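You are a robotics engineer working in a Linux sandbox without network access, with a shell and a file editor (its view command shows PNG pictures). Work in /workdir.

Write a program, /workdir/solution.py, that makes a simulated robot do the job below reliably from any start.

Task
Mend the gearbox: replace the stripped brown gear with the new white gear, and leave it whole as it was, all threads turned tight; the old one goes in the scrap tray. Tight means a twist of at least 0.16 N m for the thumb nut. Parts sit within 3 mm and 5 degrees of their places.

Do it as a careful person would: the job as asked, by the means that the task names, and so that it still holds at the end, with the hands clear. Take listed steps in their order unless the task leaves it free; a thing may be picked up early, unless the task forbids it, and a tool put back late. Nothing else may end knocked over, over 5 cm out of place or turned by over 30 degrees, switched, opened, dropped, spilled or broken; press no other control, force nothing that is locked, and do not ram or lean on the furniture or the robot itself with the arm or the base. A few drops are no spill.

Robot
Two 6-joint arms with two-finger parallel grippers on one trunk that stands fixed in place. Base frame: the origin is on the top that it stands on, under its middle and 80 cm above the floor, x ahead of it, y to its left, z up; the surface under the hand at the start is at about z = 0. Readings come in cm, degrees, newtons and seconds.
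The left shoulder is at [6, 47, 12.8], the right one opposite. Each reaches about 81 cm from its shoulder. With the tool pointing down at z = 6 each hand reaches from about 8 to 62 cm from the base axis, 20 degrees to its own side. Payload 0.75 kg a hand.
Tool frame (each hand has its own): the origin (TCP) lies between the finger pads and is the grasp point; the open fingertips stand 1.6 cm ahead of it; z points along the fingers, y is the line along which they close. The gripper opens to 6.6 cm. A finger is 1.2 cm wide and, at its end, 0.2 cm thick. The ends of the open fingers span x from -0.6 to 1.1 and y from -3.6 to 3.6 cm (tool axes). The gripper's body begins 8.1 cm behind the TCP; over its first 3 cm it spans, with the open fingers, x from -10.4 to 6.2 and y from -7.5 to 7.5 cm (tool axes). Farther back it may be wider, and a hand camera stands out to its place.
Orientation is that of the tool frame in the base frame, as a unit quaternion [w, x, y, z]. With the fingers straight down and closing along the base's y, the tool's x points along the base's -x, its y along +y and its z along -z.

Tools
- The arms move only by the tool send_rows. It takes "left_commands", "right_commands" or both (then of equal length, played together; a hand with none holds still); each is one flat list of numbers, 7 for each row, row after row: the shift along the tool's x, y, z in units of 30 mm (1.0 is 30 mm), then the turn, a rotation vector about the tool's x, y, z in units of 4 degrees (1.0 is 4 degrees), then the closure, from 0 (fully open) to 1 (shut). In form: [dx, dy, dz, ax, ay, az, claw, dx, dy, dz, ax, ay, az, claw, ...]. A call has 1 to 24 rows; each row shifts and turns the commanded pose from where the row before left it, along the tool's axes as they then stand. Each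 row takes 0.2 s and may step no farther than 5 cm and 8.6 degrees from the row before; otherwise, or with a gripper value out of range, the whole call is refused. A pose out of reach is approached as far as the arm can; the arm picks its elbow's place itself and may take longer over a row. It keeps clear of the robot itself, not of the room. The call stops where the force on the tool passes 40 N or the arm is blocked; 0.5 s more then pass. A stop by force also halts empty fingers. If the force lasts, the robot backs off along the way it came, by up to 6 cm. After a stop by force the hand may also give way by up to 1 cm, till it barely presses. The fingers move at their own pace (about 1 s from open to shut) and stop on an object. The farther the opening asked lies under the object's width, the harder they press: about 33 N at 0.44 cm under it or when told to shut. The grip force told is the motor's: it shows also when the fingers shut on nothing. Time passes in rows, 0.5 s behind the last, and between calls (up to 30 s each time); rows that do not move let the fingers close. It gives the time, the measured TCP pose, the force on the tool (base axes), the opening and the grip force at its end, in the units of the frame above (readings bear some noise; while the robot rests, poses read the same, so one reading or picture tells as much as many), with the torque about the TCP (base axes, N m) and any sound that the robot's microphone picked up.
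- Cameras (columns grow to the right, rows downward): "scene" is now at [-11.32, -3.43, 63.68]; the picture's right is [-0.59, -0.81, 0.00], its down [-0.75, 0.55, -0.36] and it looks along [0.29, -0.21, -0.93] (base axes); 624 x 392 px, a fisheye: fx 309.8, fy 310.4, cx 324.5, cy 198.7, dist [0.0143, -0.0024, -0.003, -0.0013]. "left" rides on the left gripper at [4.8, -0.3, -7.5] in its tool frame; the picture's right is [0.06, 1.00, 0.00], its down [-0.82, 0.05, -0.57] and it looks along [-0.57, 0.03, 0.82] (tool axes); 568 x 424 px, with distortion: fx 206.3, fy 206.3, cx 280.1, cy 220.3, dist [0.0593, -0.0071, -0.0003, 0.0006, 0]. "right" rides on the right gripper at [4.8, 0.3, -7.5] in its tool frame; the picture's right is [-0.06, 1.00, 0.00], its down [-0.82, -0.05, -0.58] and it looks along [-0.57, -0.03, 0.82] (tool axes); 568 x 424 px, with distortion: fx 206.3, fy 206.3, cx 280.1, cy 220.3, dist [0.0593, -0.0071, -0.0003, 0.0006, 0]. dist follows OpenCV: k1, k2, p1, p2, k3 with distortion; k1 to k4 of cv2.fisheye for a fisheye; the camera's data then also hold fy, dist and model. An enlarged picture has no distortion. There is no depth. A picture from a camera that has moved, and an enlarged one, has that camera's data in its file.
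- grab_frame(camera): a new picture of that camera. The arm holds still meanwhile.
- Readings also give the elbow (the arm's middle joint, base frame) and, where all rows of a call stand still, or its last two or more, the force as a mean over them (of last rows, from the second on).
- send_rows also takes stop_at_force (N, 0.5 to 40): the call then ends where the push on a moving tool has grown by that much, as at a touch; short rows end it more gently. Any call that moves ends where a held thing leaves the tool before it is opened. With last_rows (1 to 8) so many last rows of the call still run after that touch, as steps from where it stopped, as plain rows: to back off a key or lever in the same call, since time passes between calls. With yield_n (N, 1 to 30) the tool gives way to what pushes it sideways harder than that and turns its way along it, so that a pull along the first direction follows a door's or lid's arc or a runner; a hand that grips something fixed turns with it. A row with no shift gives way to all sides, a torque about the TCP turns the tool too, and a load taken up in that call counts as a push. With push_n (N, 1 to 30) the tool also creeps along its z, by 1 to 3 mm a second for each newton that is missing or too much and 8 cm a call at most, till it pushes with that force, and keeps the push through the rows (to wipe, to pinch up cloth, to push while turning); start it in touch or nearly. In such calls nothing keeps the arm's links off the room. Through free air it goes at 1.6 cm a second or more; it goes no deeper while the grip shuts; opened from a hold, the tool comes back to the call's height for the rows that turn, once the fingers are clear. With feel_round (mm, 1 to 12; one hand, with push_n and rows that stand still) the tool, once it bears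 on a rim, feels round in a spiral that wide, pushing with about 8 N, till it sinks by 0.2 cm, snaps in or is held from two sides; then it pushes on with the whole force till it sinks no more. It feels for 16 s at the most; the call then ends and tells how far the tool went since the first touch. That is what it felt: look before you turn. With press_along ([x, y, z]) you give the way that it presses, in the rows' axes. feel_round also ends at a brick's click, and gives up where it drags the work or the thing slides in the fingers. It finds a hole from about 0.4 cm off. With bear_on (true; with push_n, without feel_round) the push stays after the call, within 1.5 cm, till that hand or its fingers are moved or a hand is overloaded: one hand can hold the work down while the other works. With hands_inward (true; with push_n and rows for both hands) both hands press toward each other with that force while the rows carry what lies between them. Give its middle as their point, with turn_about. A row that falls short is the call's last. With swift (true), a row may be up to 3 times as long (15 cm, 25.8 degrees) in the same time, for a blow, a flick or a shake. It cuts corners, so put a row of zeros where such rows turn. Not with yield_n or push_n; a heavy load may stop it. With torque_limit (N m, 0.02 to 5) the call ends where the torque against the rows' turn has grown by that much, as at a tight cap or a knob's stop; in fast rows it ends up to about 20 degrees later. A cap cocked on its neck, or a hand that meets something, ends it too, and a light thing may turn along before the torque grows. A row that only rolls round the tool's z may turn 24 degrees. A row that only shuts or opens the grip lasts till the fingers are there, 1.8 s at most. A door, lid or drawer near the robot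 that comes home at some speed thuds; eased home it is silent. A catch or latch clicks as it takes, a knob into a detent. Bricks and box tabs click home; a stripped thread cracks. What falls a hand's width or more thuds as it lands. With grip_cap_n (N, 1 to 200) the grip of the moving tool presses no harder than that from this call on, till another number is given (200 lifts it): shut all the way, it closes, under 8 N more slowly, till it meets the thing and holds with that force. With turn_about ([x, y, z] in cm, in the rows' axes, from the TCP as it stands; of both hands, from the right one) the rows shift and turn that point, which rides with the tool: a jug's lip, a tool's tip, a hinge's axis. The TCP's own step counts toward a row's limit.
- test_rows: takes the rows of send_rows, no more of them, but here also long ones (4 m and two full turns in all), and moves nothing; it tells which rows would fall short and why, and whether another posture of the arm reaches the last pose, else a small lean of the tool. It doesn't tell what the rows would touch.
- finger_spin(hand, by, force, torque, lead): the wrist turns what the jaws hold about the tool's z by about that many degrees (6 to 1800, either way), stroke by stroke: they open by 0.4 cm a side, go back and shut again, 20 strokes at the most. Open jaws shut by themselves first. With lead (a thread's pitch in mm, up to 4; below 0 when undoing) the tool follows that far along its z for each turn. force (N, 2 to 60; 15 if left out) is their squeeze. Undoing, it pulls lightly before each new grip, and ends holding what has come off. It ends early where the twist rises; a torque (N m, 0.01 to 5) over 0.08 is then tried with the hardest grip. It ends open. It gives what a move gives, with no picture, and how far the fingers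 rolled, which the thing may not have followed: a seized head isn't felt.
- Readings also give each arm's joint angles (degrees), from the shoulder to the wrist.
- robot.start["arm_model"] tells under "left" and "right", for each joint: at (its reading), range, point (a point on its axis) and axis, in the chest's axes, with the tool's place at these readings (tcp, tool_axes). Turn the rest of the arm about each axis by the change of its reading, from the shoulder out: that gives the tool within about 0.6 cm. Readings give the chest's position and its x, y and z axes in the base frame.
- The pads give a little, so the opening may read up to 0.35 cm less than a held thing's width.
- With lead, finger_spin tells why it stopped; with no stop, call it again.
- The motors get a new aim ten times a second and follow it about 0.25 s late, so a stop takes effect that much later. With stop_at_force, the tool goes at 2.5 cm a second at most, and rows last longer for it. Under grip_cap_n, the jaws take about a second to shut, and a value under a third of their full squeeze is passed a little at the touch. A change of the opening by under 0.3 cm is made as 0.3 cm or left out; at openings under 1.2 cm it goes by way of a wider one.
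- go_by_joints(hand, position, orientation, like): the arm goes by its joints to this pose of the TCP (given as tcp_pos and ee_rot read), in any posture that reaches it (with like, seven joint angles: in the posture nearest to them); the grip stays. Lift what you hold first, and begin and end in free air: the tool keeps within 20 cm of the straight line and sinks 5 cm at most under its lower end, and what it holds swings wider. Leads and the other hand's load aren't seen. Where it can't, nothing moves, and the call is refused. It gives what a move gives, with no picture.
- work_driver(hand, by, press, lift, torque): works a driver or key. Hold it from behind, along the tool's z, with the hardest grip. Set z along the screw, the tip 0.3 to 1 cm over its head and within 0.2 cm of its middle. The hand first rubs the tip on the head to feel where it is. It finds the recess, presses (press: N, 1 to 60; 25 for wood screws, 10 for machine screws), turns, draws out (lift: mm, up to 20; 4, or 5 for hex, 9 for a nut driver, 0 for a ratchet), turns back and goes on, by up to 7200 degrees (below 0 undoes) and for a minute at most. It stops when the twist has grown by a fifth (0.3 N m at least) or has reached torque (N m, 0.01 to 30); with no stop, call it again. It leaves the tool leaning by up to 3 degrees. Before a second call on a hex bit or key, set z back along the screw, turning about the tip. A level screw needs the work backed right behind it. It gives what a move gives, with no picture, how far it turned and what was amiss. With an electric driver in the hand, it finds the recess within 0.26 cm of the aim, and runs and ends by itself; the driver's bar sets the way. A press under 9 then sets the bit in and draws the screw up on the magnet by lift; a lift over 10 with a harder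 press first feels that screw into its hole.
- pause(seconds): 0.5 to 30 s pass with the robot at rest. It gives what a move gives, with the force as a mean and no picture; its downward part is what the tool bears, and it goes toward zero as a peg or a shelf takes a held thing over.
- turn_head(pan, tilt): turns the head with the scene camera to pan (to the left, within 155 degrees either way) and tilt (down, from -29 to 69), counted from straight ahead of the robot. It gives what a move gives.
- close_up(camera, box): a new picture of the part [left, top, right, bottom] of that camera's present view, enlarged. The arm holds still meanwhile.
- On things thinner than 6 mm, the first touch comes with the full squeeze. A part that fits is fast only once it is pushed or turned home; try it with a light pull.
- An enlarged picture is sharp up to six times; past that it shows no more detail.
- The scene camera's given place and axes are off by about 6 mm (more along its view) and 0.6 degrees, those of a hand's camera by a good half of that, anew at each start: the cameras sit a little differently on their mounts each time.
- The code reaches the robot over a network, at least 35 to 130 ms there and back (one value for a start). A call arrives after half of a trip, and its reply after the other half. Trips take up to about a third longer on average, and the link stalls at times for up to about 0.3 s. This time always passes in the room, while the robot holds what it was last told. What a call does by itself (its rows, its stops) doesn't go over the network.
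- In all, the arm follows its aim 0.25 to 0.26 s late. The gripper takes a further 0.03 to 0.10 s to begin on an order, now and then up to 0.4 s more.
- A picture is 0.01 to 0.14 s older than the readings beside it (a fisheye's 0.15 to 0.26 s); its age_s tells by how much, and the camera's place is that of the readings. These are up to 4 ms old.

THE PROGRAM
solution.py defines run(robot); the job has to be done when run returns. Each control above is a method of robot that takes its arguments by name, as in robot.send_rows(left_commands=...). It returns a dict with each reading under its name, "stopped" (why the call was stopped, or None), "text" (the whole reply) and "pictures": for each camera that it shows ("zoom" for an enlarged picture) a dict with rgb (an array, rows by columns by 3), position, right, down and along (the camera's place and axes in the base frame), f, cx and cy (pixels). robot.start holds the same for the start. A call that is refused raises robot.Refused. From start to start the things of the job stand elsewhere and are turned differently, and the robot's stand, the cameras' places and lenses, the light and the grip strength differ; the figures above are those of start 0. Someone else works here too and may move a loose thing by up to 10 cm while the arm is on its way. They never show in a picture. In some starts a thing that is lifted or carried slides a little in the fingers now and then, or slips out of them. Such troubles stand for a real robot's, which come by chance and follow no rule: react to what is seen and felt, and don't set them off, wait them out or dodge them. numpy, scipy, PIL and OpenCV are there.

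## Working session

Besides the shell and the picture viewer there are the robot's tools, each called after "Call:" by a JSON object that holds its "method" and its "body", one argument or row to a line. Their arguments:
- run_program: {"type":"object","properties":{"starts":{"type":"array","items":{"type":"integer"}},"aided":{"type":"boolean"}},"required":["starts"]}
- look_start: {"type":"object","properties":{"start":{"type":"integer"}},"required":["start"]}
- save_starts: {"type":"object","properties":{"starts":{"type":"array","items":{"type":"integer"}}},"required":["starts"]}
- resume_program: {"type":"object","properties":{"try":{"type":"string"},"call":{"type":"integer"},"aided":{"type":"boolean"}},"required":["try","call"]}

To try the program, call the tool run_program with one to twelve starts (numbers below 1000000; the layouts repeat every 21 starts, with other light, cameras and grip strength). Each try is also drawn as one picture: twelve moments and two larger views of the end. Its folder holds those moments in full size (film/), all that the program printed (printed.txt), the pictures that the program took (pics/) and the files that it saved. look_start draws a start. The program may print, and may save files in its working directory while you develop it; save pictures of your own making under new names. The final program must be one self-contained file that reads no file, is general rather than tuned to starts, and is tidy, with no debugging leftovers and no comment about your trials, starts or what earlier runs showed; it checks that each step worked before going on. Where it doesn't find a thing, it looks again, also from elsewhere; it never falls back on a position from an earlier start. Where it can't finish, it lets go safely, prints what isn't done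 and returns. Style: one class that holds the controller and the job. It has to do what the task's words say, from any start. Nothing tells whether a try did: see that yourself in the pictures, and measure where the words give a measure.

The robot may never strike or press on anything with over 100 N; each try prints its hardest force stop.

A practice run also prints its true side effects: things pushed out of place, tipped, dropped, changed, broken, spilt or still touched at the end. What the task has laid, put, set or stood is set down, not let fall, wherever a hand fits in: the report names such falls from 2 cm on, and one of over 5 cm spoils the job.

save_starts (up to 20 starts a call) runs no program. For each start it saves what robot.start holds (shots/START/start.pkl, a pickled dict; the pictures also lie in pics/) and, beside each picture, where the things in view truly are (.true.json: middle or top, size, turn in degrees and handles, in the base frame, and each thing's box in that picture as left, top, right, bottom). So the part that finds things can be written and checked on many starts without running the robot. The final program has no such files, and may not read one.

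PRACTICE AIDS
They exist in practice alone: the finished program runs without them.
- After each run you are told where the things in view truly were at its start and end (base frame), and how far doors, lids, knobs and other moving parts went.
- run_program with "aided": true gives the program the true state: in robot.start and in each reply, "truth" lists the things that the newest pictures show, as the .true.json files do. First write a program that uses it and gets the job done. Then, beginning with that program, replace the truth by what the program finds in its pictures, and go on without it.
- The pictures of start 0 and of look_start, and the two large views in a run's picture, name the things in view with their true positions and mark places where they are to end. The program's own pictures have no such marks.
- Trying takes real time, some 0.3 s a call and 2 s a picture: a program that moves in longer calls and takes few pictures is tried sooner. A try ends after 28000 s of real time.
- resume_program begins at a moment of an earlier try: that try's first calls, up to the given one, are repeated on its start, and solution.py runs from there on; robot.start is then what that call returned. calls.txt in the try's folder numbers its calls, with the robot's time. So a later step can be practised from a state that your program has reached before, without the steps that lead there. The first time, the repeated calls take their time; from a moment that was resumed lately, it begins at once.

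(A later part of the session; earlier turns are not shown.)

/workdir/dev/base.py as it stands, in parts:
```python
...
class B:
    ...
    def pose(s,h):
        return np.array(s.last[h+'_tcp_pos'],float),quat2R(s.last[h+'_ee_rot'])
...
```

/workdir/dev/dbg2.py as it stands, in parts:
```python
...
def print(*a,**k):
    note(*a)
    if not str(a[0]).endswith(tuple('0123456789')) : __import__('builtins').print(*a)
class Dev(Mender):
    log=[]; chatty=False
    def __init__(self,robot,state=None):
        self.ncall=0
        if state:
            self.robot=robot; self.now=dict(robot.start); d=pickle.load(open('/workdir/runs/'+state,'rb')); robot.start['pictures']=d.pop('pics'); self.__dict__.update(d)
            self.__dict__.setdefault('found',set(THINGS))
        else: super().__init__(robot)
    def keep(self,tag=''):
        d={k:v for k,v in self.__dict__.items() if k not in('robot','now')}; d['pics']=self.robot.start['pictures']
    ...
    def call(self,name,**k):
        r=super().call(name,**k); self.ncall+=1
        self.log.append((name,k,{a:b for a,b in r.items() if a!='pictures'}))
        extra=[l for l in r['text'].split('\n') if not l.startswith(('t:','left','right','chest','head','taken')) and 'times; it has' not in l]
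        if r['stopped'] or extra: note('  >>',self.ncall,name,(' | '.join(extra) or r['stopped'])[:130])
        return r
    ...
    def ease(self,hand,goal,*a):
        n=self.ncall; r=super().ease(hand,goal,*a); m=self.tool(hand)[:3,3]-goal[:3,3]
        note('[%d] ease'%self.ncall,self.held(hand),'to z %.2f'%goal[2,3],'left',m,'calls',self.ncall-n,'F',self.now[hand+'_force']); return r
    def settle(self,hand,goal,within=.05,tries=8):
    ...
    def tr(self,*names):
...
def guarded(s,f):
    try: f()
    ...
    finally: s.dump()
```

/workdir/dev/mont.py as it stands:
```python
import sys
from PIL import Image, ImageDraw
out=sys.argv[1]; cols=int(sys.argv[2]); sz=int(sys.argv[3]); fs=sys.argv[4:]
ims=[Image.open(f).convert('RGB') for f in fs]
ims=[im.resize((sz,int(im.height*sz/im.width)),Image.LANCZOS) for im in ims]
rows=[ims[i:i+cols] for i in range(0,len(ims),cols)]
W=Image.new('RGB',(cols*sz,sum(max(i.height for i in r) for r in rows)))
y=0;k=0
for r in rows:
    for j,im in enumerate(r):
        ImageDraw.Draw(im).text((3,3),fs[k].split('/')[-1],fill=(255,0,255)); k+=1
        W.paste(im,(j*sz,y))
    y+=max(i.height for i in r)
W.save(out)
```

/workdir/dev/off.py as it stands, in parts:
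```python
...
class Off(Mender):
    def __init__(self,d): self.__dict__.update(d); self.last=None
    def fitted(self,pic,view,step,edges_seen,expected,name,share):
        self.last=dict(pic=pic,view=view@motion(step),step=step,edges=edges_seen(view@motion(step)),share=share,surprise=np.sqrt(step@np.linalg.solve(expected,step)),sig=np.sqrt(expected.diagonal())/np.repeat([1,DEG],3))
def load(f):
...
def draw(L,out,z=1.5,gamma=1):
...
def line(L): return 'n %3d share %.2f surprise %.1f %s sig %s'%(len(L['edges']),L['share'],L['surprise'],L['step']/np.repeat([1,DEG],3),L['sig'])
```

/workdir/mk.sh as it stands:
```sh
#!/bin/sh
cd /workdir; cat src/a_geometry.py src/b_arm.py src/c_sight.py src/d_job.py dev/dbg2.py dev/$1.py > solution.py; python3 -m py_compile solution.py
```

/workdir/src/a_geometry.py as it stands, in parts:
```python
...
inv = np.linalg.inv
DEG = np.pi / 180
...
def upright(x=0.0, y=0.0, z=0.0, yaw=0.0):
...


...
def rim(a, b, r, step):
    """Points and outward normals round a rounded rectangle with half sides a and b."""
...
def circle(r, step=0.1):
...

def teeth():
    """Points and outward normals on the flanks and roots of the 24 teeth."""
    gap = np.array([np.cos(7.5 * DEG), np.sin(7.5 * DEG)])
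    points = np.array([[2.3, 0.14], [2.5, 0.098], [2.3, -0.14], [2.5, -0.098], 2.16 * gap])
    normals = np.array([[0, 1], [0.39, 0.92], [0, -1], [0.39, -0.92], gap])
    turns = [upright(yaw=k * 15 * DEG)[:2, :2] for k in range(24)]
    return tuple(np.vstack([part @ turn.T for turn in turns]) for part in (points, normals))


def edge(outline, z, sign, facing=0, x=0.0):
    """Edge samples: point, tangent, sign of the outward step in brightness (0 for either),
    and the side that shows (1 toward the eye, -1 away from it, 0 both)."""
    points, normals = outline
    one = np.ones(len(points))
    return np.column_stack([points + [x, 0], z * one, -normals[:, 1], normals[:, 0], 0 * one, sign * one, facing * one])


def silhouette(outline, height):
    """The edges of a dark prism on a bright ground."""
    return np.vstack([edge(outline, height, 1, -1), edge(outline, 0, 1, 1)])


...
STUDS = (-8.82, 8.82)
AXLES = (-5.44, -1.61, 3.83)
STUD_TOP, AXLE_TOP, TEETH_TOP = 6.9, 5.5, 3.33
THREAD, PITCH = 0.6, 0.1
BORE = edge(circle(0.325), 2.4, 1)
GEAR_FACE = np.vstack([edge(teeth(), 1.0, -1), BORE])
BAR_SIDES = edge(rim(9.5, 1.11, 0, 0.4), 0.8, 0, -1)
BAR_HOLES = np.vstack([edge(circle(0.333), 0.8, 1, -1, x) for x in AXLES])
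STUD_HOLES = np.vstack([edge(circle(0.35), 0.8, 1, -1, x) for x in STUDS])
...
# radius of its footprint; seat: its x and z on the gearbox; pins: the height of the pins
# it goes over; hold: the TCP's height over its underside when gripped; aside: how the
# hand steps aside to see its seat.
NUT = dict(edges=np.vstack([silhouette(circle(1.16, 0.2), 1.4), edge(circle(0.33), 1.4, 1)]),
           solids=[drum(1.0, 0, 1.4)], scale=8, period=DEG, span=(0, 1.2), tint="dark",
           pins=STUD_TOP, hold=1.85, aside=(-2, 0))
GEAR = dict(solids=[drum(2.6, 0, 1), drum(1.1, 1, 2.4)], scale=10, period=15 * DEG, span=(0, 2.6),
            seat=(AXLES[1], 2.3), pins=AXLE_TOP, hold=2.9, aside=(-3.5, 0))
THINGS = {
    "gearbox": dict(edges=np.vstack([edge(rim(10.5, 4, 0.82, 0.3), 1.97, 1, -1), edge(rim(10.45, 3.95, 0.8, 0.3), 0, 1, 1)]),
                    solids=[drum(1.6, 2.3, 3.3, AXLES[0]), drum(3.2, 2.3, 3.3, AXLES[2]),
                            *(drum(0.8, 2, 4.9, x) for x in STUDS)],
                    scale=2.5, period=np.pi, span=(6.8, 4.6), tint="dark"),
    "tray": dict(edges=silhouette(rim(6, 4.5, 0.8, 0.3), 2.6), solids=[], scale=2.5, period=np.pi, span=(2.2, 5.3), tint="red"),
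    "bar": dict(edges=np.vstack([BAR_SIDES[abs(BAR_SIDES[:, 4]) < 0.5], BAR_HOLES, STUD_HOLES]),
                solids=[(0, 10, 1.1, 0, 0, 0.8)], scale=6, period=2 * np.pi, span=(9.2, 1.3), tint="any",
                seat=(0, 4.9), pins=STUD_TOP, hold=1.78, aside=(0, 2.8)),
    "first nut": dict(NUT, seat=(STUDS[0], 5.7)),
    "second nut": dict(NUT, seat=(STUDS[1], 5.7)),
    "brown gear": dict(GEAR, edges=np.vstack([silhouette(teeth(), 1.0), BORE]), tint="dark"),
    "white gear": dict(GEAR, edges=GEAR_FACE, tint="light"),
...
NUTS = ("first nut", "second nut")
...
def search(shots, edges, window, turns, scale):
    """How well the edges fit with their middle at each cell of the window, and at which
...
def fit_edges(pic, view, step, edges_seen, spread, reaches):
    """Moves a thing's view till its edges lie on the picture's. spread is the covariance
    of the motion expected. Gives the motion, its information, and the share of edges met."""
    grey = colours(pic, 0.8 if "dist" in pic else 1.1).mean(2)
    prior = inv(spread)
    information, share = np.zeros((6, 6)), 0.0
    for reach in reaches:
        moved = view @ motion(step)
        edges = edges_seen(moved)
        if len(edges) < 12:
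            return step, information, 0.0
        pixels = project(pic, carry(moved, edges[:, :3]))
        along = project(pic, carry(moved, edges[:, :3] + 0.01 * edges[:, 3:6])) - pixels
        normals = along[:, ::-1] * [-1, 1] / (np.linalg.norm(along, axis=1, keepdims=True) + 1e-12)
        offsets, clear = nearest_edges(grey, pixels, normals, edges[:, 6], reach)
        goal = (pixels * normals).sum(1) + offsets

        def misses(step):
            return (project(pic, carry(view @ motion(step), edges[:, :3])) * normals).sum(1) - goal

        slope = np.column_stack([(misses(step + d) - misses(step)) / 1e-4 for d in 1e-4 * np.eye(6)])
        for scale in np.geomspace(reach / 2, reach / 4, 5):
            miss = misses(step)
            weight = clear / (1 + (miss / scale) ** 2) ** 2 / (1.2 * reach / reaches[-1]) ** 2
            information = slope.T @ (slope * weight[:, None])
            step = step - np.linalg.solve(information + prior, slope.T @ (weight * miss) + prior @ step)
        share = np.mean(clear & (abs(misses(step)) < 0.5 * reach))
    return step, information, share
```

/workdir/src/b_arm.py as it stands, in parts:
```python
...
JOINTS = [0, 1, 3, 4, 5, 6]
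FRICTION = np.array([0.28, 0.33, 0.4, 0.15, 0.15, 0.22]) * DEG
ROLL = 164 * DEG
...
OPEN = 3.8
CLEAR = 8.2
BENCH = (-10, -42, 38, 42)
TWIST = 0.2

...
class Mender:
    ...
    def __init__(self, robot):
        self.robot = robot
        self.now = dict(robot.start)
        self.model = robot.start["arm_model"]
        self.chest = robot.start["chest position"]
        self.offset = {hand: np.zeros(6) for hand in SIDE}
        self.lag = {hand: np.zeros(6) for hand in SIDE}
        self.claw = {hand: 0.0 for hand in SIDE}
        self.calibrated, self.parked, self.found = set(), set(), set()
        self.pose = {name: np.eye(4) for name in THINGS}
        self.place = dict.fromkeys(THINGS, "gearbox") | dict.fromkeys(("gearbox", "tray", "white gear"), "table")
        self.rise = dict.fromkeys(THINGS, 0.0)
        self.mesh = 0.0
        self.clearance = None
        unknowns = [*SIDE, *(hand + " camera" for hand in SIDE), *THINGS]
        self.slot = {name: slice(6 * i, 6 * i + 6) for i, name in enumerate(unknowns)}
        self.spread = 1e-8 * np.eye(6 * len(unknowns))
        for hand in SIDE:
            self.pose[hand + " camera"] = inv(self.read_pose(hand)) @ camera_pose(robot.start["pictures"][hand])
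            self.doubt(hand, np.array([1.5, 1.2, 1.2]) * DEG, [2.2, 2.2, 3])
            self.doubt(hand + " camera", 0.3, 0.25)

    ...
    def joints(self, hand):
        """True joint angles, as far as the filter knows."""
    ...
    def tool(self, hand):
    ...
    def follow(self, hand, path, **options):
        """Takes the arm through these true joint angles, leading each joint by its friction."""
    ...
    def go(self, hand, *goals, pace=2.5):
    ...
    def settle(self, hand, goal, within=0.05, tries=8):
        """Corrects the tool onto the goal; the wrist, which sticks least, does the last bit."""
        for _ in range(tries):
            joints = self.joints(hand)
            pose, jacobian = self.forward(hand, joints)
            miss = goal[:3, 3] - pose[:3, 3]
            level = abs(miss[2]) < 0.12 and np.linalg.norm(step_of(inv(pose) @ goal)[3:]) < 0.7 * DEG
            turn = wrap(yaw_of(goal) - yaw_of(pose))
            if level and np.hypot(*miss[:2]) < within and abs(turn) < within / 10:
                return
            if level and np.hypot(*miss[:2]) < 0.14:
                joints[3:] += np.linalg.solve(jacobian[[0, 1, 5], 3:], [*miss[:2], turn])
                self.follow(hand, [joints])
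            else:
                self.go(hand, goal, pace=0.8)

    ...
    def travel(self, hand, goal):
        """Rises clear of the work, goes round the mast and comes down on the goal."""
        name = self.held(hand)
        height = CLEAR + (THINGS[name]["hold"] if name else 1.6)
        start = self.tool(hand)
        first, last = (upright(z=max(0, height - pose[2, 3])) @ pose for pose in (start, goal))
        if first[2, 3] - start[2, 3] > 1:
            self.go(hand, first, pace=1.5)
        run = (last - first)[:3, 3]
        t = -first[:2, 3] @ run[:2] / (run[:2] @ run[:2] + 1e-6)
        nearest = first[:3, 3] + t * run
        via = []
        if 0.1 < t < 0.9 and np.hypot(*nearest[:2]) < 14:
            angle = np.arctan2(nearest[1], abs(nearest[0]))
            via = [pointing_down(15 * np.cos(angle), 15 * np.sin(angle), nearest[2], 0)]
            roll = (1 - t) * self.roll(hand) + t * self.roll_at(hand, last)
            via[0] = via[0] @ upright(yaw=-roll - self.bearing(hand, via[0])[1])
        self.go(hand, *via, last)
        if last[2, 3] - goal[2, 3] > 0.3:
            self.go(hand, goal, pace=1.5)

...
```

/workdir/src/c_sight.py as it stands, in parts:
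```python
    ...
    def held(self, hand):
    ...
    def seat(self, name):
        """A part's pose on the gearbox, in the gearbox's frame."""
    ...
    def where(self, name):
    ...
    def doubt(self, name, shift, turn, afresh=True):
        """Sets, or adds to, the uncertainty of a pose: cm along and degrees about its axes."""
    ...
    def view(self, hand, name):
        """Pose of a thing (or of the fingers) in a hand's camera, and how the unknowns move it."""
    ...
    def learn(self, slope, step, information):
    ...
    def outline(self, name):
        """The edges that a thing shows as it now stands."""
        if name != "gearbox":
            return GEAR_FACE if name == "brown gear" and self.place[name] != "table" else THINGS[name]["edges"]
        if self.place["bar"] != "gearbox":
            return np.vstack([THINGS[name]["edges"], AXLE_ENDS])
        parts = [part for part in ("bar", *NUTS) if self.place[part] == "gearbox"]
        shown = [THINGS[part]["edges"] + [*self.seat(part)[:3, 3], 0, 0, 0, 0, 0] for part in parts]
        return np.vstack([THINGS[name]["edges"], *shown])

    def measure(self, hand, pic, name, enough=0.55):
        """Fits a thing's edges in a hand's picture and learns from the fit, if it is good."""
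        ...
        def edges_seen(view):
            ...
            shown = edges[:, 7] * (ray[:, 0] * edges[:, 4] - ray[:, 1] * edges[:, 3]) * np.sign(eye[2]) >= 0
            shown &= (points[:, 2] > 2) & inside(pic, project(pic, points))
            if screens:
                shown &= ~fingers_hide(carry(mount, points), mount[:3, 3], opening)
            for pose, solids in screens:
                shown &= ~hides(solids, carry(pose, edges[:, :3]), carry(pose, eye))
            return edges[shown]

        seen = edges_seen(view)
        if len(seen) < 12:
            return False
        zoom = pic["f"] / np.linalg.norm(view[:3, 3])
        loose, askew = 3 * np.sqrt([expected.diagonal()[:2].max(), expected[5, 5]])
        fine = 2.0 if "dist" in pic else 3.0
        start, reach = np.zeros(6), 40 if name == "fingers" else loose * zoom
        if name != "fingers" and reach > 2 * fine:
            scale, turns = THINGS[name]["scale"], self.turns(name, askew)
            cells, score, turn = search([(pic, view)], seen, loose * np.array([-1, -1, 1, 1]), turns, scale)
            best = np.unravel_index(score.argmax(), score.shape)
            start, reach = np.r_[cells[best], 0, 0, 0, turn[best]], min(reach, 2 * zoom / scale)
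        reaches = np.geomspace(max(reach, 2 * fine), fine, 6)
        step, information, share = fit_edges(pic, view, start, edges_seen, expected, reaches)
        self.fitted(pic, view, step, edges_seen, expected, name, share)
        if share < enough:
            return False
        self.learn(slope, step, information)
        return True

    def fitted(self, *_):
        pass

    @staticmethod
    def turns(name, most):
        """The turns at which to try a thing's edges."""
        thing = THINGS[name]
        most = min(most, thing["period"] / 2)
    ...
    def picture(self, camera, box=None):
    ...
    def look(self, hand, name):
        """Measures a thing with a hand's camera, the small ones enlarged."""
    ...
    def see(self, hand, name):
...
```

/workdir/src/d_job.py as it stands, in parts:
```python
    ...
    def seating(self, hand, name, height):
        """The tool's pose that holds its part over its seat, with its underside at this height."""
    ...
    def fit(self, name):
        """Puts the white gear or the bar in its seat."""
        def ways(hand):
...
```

```bash
cd /workdir && python3 - <<'EOF'
def sub(path, old, new, count=1):
    s=open(path).read(); assert old in s, (path, old); open(path,'w').write(s.replace(old,new,count))
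A,B,C,D='src/a_geometry.py','src/b_arm.py','src/c_sight.py','src/d_job.py'
s=open(A).read()
i=s.index('def teeth():'); j=s.index('def edge(')
s=s[:i]+'''def cogs(points, normals):
    """Points and outward normals of one tooth, repeated 24 times round the axis."""
    turns = [upright(yaw=k * 15 * DEG)[:2, :2] for k in range(24)]
    return tuple(np.vstack([np.array(part) @ turn.T for turn in turns]) for part in (points, normals))


'''+s[j:]
open(A,'w').write(s)
sub(A,'''def silhouette(outline, height):
    """The edges of a dark prism on a bright ground."""
    return np.vstack([edge(outline, height, 1, -1), edge(outline, 0, 1, 1)])''','''def silhouette(outline, bottom, top):
    """The edges of a dark prism on a bright ground."""
    return np.vstack([edge(outline, top, 1, -1), edge(outline, bottom, 1, 1)])''')
sub(A,'''BORE = edge''','''TEETH = cogs([[2.3, 0.14], [2.5, 0.098], [2.3, -0.14], [2.5, -0.098], [2.142, 0.282]],
             [[0, 1], [0.39, 0.92], [0, -1], [0.39, -0.92], [0.991, 0.131]])
KNURL = cogs([[1.161, 0.074], [1.161, -0.074]], [[0.882, 0.47], [0.882, -0.47]])
BORE = edge''')
sub(A,'edge(teeth(), 1.0, -1)','edge(TEETH, 1.0, -1)')
sub(A,'silhouette(teeth(), 1.0)','silhouette(TEETH, 0, 1)')
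sub(A,'silhouette(rim(6, 4.5, 0.8, 0.3), 2.6)','silhouette(rim(6, 4.5, 0.8, 0.3), 0, 2.6)')
sub(A,'silhouette(circle(1.16, 0.2), 1.4), edge(circle(0.33), 1.4, 1)','silhouette(KNURL, 0.38, 1.4), edge(circle(0.332), 1.4, 1)')
sub(A,'scale=8, period=DEG','scale=8, period=15 * DEG')
sub(A,'hold=1.85, aside=(-2, 0)','hold=1.95, aside=(-2.5,)')
sub(A,'aside=(-3.5, 0)','aside=(6, -3.5)')
sub(A,'aside=(0, 2.8)','aside=(6,)')
sub(A,'aside: how the\n# hand steps aside to see its seat.','aside: the\n# hand\'s steps along the gearbox from which it sees the seat.')
sub(A,'''        share = np.mean(clear & (abs(misses(step)) < 0.5 * reach))
    return step, information, share''','''    met, ways = clear & (abs(misses(step)) < 0.5 * reach), edges[:, 3:5] ** 2
    return step, information, (met @ ways / (ways.sum(0) + 0.1)).min()''')
sub(A,'''    information, share = np.zeros((6, 6)), 0.0
''','')
sub(A,'''            return step, information, 0.0''','''            return step, None, 0.0''')
sub(A,'''Gives the motion, its information, and the share of edges met."""''','''Gives the motion, its information, and the share of edges met
    (of those along x or of those along y, whichever is less)."""''')
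sub(B,'self.doubt(hand + " camera", 0.3, 0.25)','self.doubt(hand + " camera", [0.25, 0.25, 0.45], 0.25)')
sub(B,'0.4, 0.15, 0.15, 0.22]','0.4, 0.09, 0.09, 0.2]')
sub(B,'CLEAR = 8.2','CLEAR = 8.8')
sub(B,'TWIST = 0.2','TWIST = 0.36')
sub(B,'if first[2, 3] - start[2, 3] > 1:','if first[2, 3] - start[2, 3] > 0.5:')
sub(B,'''                joints[3:] += np.linalg.solve(jacobian[[0, 1, 5], 3:], [*miss[:2], turn])
                self.follow(hand, [joints])''','''                step = np.r_[0, 0, 0, np.linalg.solve(jacobian[[0, 1, 5], 3:], [*miss[:2], turn])]
                self.follow(hand, [joints + 0.4 * step, joints + 0.8 * step])''')
sub(B,'np.hypot(*miss[:2]) < 0.14','np.hypot(*miss[:2]) < 0.18')
s=open(C).read()
i=s.index('        seen = edges_seen(view)'); j=s.index('    def fitted')
s=s[:i]+'''        seen = edges_seen(view)
        if len(seen) < 12:
            return False
        zoom, sigma = pic["f"] / np.linalg.norm(view[:3, 3]), np.sqrt(expected.diagonal())
        loose, fine = 3 * sigma[:2].max(), 2.0 if "dist" in pic else 3.0
        start, reach = np.zeros(6), min(loose * zoom, 40)
        if name != "fingers" and reach > 2 * fine:
            scale, turns = THINGS[name]["scale"], self.turns(name, 3 * sigma[5])
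            cells, score, turn = search([(pic, view)], seen, loose * np.array([-1, -1, 1, 1]), turns, scale)
            best = np.unravel_index(score.argmax(), score.shape)
            start, reach = np.r_[cells[best], 0, 0, 0, turn[best]], min(reach, 2 * zoom / scale)
        reaches = np.geomspace(max(reach, 2 * fine), fine, 6)
        nudges = [sign * np.diag(1.3 * sigma)[k] for k in (5, 2, 0, 1) for sign in (1, -1)]
        fits = []
        for guess in (start, 0 * start, *(start + nudge for nudge in nudges)):
            step, information, share = fit_edges(pic, view, guess, edges_seen, expected, reaches)
            fits.append((share - 0.01 * step @ np.linalg.solve(expected, step), share, step, information))
            if share > 0.88:
                break
        _, share, step, information = max(fits, key=lambda fit: fit[0])
        self.fitted(pic, view, step, edges_seen, expected, name, share)
        if share < enough:
            return False
        self.learn(slope, step, information)
        return True

'''+s[j:]
open(C,'w').write(s)
sub(C,'''        parts = [part for part in ("bar", *NUTS) if self.place[part] == "gearbox"]
        shown = [THINGS[part]["edges"] + [*self.seat(part)[:3, 3], 0, 0, 0, 0, 0] for part in parts]
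        return np.vstack([THINGS[name]["edges"], *shown])''','''        return np.vstack([THINGS[name]["edges"], BAR_FACE + [*self.seat("bar")[:3, 3], 0, 0, 0, 0, 0]])''')
sub(A,'''BAR_HOLES = np.vstack([edge(circle(0.333), 0.8, 1, -1, x) for x in AXLES])''','''BAR_FACE = np.vstack([BAR_SIDES[abs(BAR_SIDES[:, 4]) < 0.5], *(edge(circle(0.333), 0.8, 1, -1, x) for x in AXLES)])''')
sub(A,'np.vstack([BAR_SIDES[abs(BAR_SIDES[:, 4]) < 0.5], BAR_HOLES, STUD_HOLES])','np.vstack([BAR_FACE, STUD_HOLES])')
EOF
cat > /tmp/t5.py <<'EOF'
exec(open('/workdir/dev/off.py').read())
import time,collections
out=collections.defaultdict(list); t0=time.time()
for f in sorted(glob.glob('/workdir/runs/%s/m_*.pkl'%sys.argv[1])):
    s,h,p,n=load(f)
    if 'nut' in n: s.doubt(n,0,[0,0,4],afresh=False)
    if n=='fingers': s.doubt(h+' camera',[0,0,.3],0,afresh=False)
    ok=s.measure(h,p,n)
    if s.last is None: print(f,'none'); continue
    key=(n.split()[-1] if 'nut' in n else n, 'hand' if s.place.get(n)==h else ('bar on' if s.place['bar']=='gearbox' else 'bar off')+' '+str(s.held(h)).split()[-1]*1 if n=='gearbox' else '')
    out[key].append((round(s.last['share'],2),f[14:-4].replace('_start','s').replace('/m_',':')))
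for k,v in sorted(out.items()):
    v.sort(); print(k,len(v),'median',v[len(v)//2][0],'low',v[:5])
print(time.time()-t0)
EOF
python3 /tmp/t5.py '018*'
```

```text
('bar', '') 27 median 0.9 low [(np.float64(0.77), '018s3:267'), (np.float64(0.81), '018s3:351'), (np.float64(0.84), '018s3:171'), (np.float64(0.85), '018s12:243'), (np.float64(0.85), '018s3:265')]
('bar', 'hand') 16 median 0.74 low [(np.float64(0.52), '018s3:369'), (np.float64(0.58), '018s3:339'), (np.float64(0.67), '018s3:310'), (np.float64(0.68), '018s2:174'), (np.float64(0.69), '018s3:277')]
('brown gear', '') 19 median 0.72 low [(np.float64(0.0), '018s2:214'), (np.float64(0.0), '018s2:215'), (np.float64(0.0), '018s2:216'), (np.float64(0.64), '018s3:198'), (np.float64(0.64), '018s4:184')]
('brown gear', 'hand') 10 median 0.86 low [(np.float64(0.32), '018s3:207'), (np.float64(0.52), '018s7:181'), (np.float64(0.54), '018s12:171'), (np.float64(0.56), '018s2:196'), (np.float64(0.59), '018s3:185')]
('fingers', '') 37 median 0.93 low [(np.float64(0.93), '018s0:011'), (np.float64(0.93), '018s0:012'), (np.float64(0.93), '018s0:187'), (np.float64(0.93), '018s0:188'), (np.float64(0.93), '018s12:011')]
('gearbox', 'bar off None') 6 median 0.97 low [(np.float64(0.79), '018s0:159'), (np.float64(0.83), '018s4:165'), (np.float64(0.94), '018s7:167'), (np.float64(0.97), '018s12:162'), (np.float64(0.97), '018s2:183')]
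('gearbox', 'bar off bar') 15 median 0.5 low [(np.float64(0.33), '018s3:329'), (np.float64(0.34), '018s3:359'), (np.float64(0.34), '018s3:387'), (np.float64(0.4), '018s3:327'), (np.float64(0.41), '018s3:274')]
('gearbox', 'bar off gear') 12 median 0.83 low [(np.float64(0.7), '018s0:256'), (np.float64(0.77), '018s2:281'), (np.float64(0.8), '018s4:249'), (np.float64(0.81), '018s4:258'), (np.float64(0.82), '018s0:272')]
('gearbox', 'bar on None') 207 median 0.98 low [(np.float64(0.35), '018s12:465'), (np.float64(0.52), '018s4:364'), (np.float64(0.63), '018s4:434'), (np.float64(0.69), '018s4:359'), (np.float64(0.69), '018s4:428')]
('gearbox', 'bar on nut') 20 median 0.99 low [(np.float64(0.25), '018s12:450'), (np.float64(0.28), '018s12:442'), (np.float64(0.4), '018s12:457'), (np.float64(0.89), '018s0:460'), (np.float64(0.89), '018s3:418')]
('nut', '') 34 median 0.96 low [(np.float64(0.88), '018s0:335'), (np.float64(0.89), '018s2:161'), (np.float64(0.9), '018s0:450'), (np.float64(0.91), '018s12:294'), (np.float64(0.91), '018s4:397')]
('nut', 'hand') 47 median 0.82 low [(np.float64(0.51), '018s12:352'), (np.float64(0.52), '018s12:335'), (np.float64(0.54), '018s12:322'), (np.float64(0.61), '018s7:141'), (np.float64(0.64), '018s7:139')]
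('tray', '') 5 median 0.73 low [(np.float64(0.2), '018s2:256'), (np.float64(0.7), '018s0:169'), (np.float64(0.73), '018s3:204'), (np.float64(0.75), '018s12:195'), (np.float64(0.98), '018s4:176')]
('white gear', '') 16 median 0.98 low [(np.float64(0.91), '018s12:215'), (np.float64(0.92), '018s4:220'), (np.float64(0.92), '018s4:227'), (np.float64(0.93), '018s4:199'), (np.float64(0.93), '018s4:201')]
('white gear', 'hand') 16 median 0.91 low [(np.float64(0.46), '018s4:213'), (np.float64(0.48), '018s4:214'), (np.float64(0.49), '018s4:215'), (np.float64(0.51), '018s0:205'), (np.float64(0.88), '018s4:235')]
115.83789420127869
```

```bash
cd /workdir && cat > dev/show.py <<'EOF'
exec(open('/workdir/dev/off.py').read())
fs=[]
for i,a in enumerate(sys.argv[1:]):
    r,c=a.split(':'); f='/workdir/runs/%s/m_%03d.pkl'%(r.replace('s','_start'),int(c))
    s,h,p,n=load(f)
    if 'nut' in n: s.doubt(n,0,[0,0,4],afresh=False)
    s.measure(h,p,n); print(a,n,line(s.last)); fs.append('/tmp/v_%s.jpg'%a.replace(':','_')); draw(s.last,fs[-1],gamma=.7)
os.system('python3 /workdir/dev/mont.py /tmp/m1.jpg %d %d '%((3,640) if len(fs)<10 else (4,480))+' '.join(fs))
EOF
python3 dev/show.py 018s12:450 018s12:429 018s4:364 018s2:256 018s0:169 018s3:207 018s7:181 018s4:213 018s12:352 018s3:369 018s0:256 018s3:198
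```

```text
018s12:450 gearbox n  91 share 0.25 surprise 0.4 [-0.05  0.02 -0.    0.03  0.09  0.  ] sig [0.17 0.15 0.12 0.26 0.39 0.39]
018s12:429 gearbox n  88 share 0.99 surprise 1.3 [-0.42  0.06 -0.05 -0.02  0.53  0.23] sig [0.33 0.44 0.18 0.43 0.52 0.64]
018s4:364 gearbox n 110 share 0.52 surprise 1.0 [ 0.01 -0.08  0.   -0.05 -0.02 -0.03] sig [0.09 0.08 0.07 0.15 0.2  0.28]
018s2:256 tray n  60 share 0.20 surprise 0.5 [-0.31  0.04 -0.05 -0.01  0.08  0.87] sig [0.9  0.89 0.21 0.37 0.53 3.2 ]
018s0:169 tray n  64 share 0.70 surprise 1.2 [-0.48 -0.63  0.2  -0.11  0.38  0.28] sig [0.88 0.85 0.22 0.36 0.58 3.11]
018s3:207 brown gear n 105 share 0.32 surprise 2.9 [-0.23 -0.01 -0.15 -0.05 -0.81 -0.37] sig [0.11 0.04 0.09 0.53 0.93 1.51]
018s7:181 brown gear n  98 share 0.52 surprise 0.9 [ 0.02  0.01  0.02 -0.03  0.72 -0.19] sig [0.11 0.04 0.09 0.53 0.92 1.51]
018s4:213 white gear n  99 share 0.46 surprise 1.0 [-0.04  0.02 -0.04 -0.05  0.62 -0.19] sig [0.11 0.04 0.09 0.55 0.95 1.51]
018s12:352 first nut n  62 share 0.51 surprise 1.0 [-0.01 -0.    0.02  0.06 -0.11 -4.11] sig [0.04 0.02 0.05 0.43 0.69 4.53]
018s3:369 bar n 113 share 0.52 surprise 0.4 [-0.01 -0.    0.02  0.01 -0.28  0.27] sig [0.11 0.04 0.09 0.53 0.93 1.51]
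018s0:256 gearbox n  89 share 0.70 surprise 0.7 [-0.06  0.01 -0.08 -0.01 -0.03  0.1 ] sig [0.25 0.25 0.23 0.37 0.62 0.47]
018s3:198 brown gear n  94 share 0.64 surprise 0.5 [-0.06  0.02  0.03  0.    0.06 -0.  ] sig [0.13 0.13 0.15 0.31 0.33 0.29]
```

View /tmp/m1.jpg

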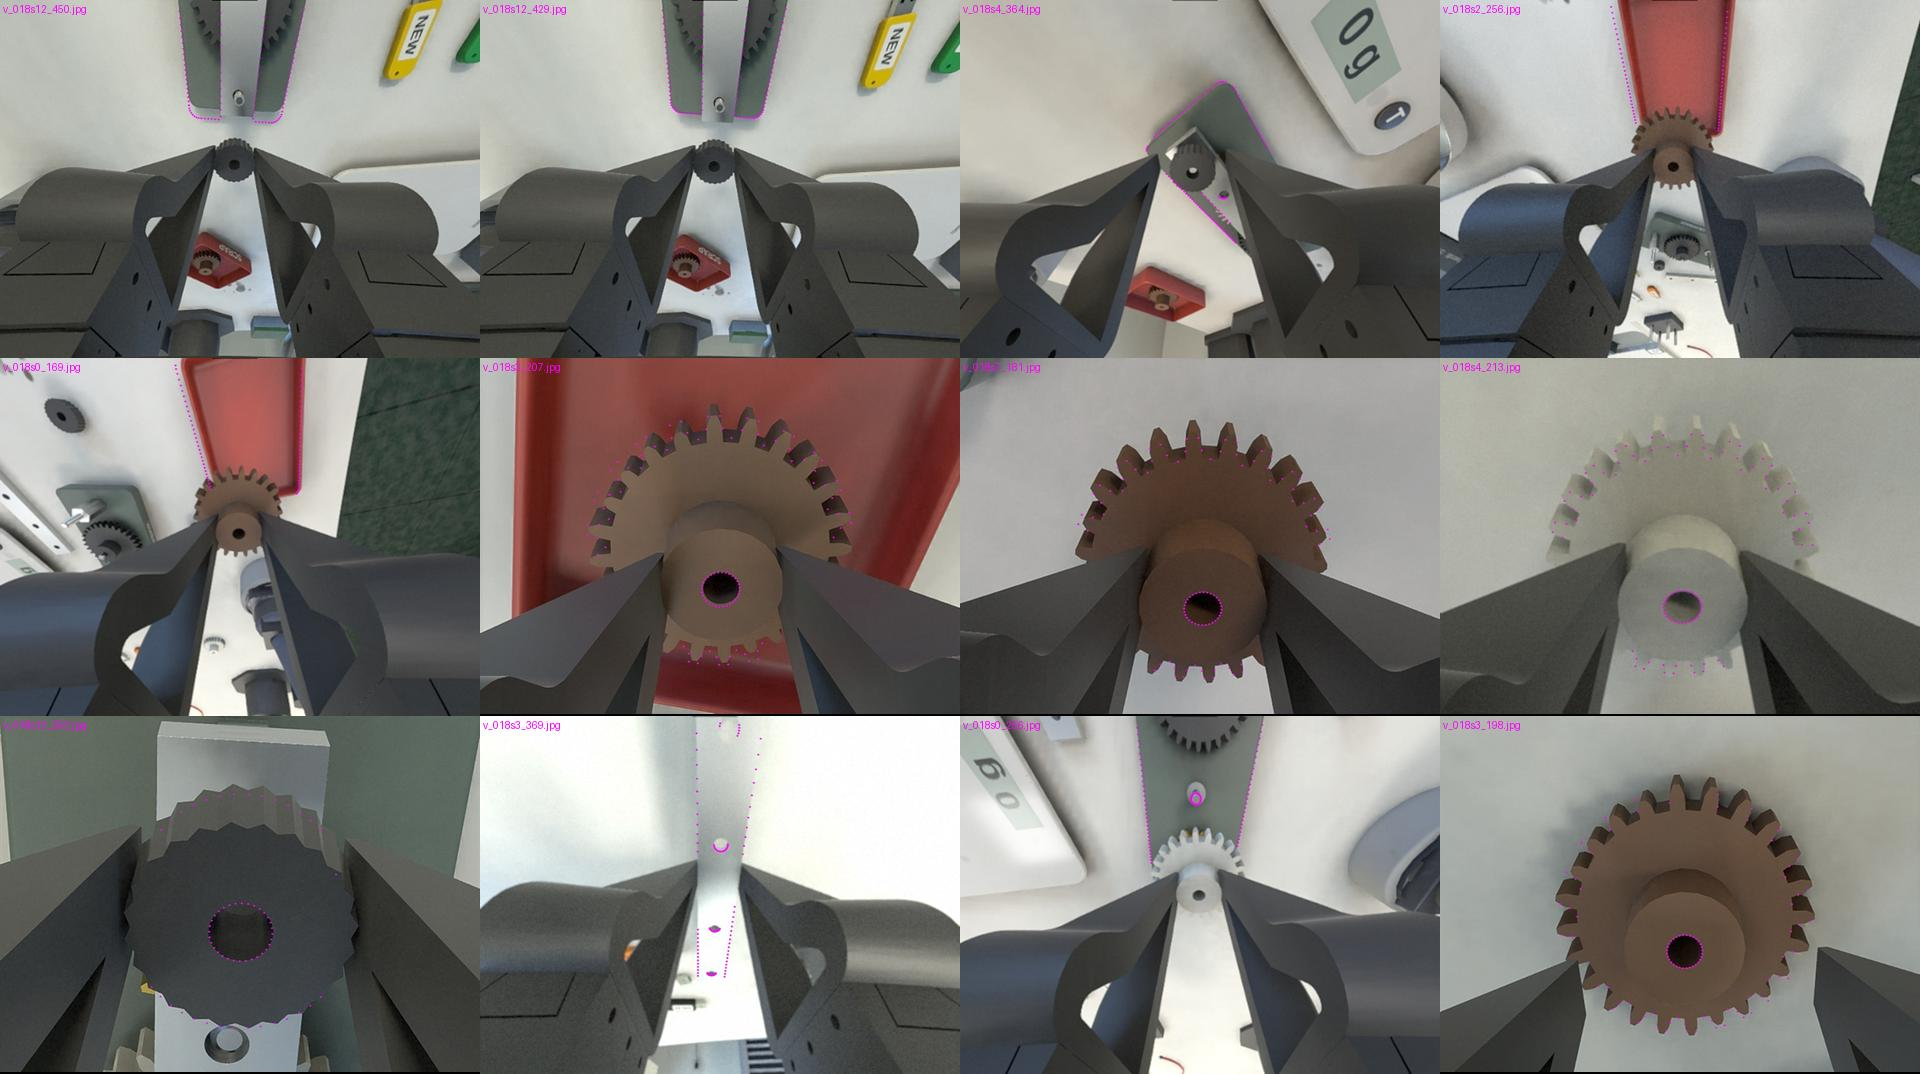

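```bash
cd /workdir && python3 - <<'EOF'
s=open('dev/dbg2.py').read()
s=s.replace("""            self.robot=robot; self.now=dict(robot.start); d=pickle.load(open('/workdir/runs/'+state,'rb')); robot.start['pictures']=d.pop('pics'); self.__dict__.update(d)
""","""            self.robot=robot; self.now=dict(robot.start); d=pickle.load(open('/workdir/runs/'+state,'rb')); robot.start['pictures']=d.pop('pics'); self.__dict__.update(d)
            if later:
                d=pickle.load(open('/workdir/runs/'+later,'rb'))[0]; d.pop('now'); self.__dict__.update(d)
""").replace("def __init__(self,robot,state=None):","def __init__(self,robot,state=None,later=None):")
open('dev/dbg2.py','w').write(s)
EOF
cat > dev/e12.py <<'EOF'

def run(robot):
    s=Dev(robot,'018_start12/state_416.pkl','018_start12/m_429.pkl')
    def f():
        hand='left'; name=NUTS[1]; top=STUD_TOP
        s.doubt(name,0.1,[1,1,4])
        s.see(hand,'gearbox')
        for x,y in ((0,0),(.25,0),(0,-.3),(-.3,.2),(.5,.3),(0,0)):
            s.go(hand,s.seating(hand,name,top+.6),pace=1)
            s.look(hand,'gearbox'); s.see(hand,name)
            s.settle(hand,s.seating(hand,name,top+.25)@upright(x,y),.05,6)
            t=s.now['t']
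            r=s.call('send_rows',left_commands=[0]*6+[1.0],push_n=8,feel_round=5)
            g=(inv(s.pose['gearbox'])@s.where(name))[:3,3]-[STUDS[1],0,0]
            print((x,y),'at',g,'dt %.1f'%(s.now['t']-t),s.now['left_force'],[l for l in r['text'].split('\n') if not l.startswith(('t:','left','right','chest','head','taken'))],r['stopped'],[k for k in r if not k.startswith(('left','right'))],'.')
            s.picture(hand); s.tr('nut','base'); s.lag[hand]*=0
            s.ease(hand,upright(z=1.5)@s.tool(hand))
    guarded(s,f)
EOF
./mk.sh e12
```

```text
(no output)
```

Call:
{"method": "resume_program", "body": {
  "try": "018_start12",
  "call": 429,
  "aided": true
}}

```text
start 12: the program ran to its end; ended at 706 s after 53 calls; force stops 0; side effects: gb nut1 is still touched; picture: runs/019_start12/film.png
truly, at the start (base frame, cm): gearbox base middle [22.6, 21.2, 3.4], turned -98.0 degrees; brass pinion middle [23.3, 26.6, 3.5], turned -98.0 degrees; white gear middle [23.3, 1.9, 1.2], turned 152.0 degrees; black output wheel middle [22.1, 17.4, 3.5], turned -98.0 degrees; bearing bar middle [22.6, 21.2, 5.3], turned -98.0 degrees; thumb nut middle [23.8, 29.9, 6.4], turned -98.0 degrees; thumb nut middle [21.4, 12.5, 6.4], turned -98.0 degrees; stripped brown gear middle [22.8, 22.8, 3.5], turned -90.0 degrees; scrap tray top [15.1, -14.2, 0.4], turned 128.0 degrees; spray bottle trigger middle [38.7, -44.1, 22.5], turned to -0.0 degrees (shut 0.0, open 20.0); spray bottle middle [40.0, -47.5, 13.5], turned -70.0 degrees; index table disc middle [61.5, -38.0, 7.3], turned to 0.0 degrees (shut 0.0, open 360.0); sponge middle [26.0, -47.0, 1.6]; steel parts dish middle [39.0, -24.0, 2.1], turned -90.0 degrees; dowel pin middle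 [36.4, 38.9, 2.9], turned -90.0 degrees; dowel pin middle [36.4, 44.1, 2.9], turned -90.0 degrees
truly, at the end (base frame, cm): gearbox base middle [22.2, 21.3, 3.4], turned -100.0 degrees; brass pinion middle [23.1, 26.7, 3.5], turned -100.0 degrees; white gear middle [22.5, 22.9, 3.5], turned 118.0 degrees; black output wheel middle [21.6, 17.6, 3.5], turned -100.0 degrees; bearing bar middle [22.2, 21.4, 5.3], turned -100.0 degrees; thumb nut middle [23.7, 30.0, 6.3], turned 153.0 degrees; thumb nut middle [20.7, 12.6, 7.0], turned -144.0 degrees; stripped brown gear middle [14.2, -14.1, 1.6], turned -82.0 degrees; scrap tray top [15.1, -14.2, 0.4], turned 128.0 degrees; usb stick middle [34.5, 14.5, 0.4], turned -87.0 degrees; spray bottle trigger middle [38.7, -44.1, 22.5], turned to -0.0 degrees (shut 0.0, open 20.0); usb stick middle [34.0, 25.0, 0.4], turned -94.0 degrees; usb stick middle [40.0, 15.0, 0.4], turned -96.0 degrees; sponge middle [26.0, -47.0, 1.6]; spray bottle middle [40.0, -47.5, 13.5], turned -70.0 degrees; usb stick middle [45.5, 15.0, 0.4], turned -82.0 degrees
truly, parts that move: spray bottle trigger turns from 0 (shut) to 20 (open) degrees: -0 at the start, -0 to -0 on the way, -0 at the end; index table disc turns from 0 (shut) to 360 (open) degrees: 0 at the start, 0 to 0 on the way, 0 at the end; bench scale tare button slides from 0 (shut) to 2 (open) mm: -0 at the start, -0 to -0 on the way, -0 at the end
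(0, 0) at [0.15 0.12 6.11] dt 18.0 [1.3, -8.5, 9.7] ['the left tool went since the first touch: [-0.01, 0.02, -0.22]'] None ['stopped', 'text', 't', 'the left tool went since the first touch', 'chest position', 'chest axes', 'head pan, tilt', 'truth', 'pictures'] .
(0.25, 0) at [0.45 0.47 6.52] dt 17.8 [1.8, -1.9, 9.2] ['the left tool went since the first touch: [0.15, -0.22, -0.42]'] None ['stopped', 'text', 't', 'the left tool went since the first touch', 'chest position', 'chest axes', 'head pan, tilt', 'truth', 'pictures'] .
(0, -0.3) at [ 0.1  -0.08  6.57] dt 5.6 [0.6, -0.1, 2.1] ['the left tool went since the first touch: [0.21, -0.07, -0.59]', 'stopped in row 1 (left hand): it sank and bears again, or is held from two sides; the commanded pose is now the measured one'] stopped in row 1 (left hand): it sank and bears again, or is held from two sides; the commanded pose is now the measured one ['stopped', 'text', 't', 'the left tool went since the first touch', 'chest position', 'chest axes', 'head pan, tilt', 'stopped in row 1 (left hand)', 'truth', 'pictures'] .
(-0.3, 0.2) at [0.87 0.77 6.62] dt 17.4 [-6.2, 4.6, 12.7] ['the left tool went since the first touch: [0.38, -0.29, -0.44]'] None ['stopped', 'text', 't', 'the left tool went since the first touch', 'chest position', 'chest axes', 'head pan, tilt', 'truth', 'pictures'] .
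(0.5, 0.3) at [-0.59  2.59  6.37] dt 14.2 [-1.1, 2.3, -0.1] ['the left tool went since the first touch: [2.09, 0.04, -0.62]'] None ['stopped', 'text', 't', 'the left tool went since the first touch', 'chest position', 'chest axes', 'head pan, tilt', 'truth', 'pictures'] .
(0, 0) at [0.06 0.02 6.38] dt 7.8 [0.1, -1.4, 0.8] ['the left tool went since the first touch: [-0.12, 0.3, -0.59]', 'stopped in row 1 (left hand): it sank and bears again, or is held from two sides; the commanded pose is now the measured one'] stopped in row 1 (left hand): it sank and bears again, or is held from two sides; the commanded pose is now the measured one ['stopped', 'text', 't', 'the left tool went since the first touch', 'chest position', 'chest axes', 'head pan, tilt', 'stopped in row 1 (left hand)', 'truth', 'pictures'] .
```

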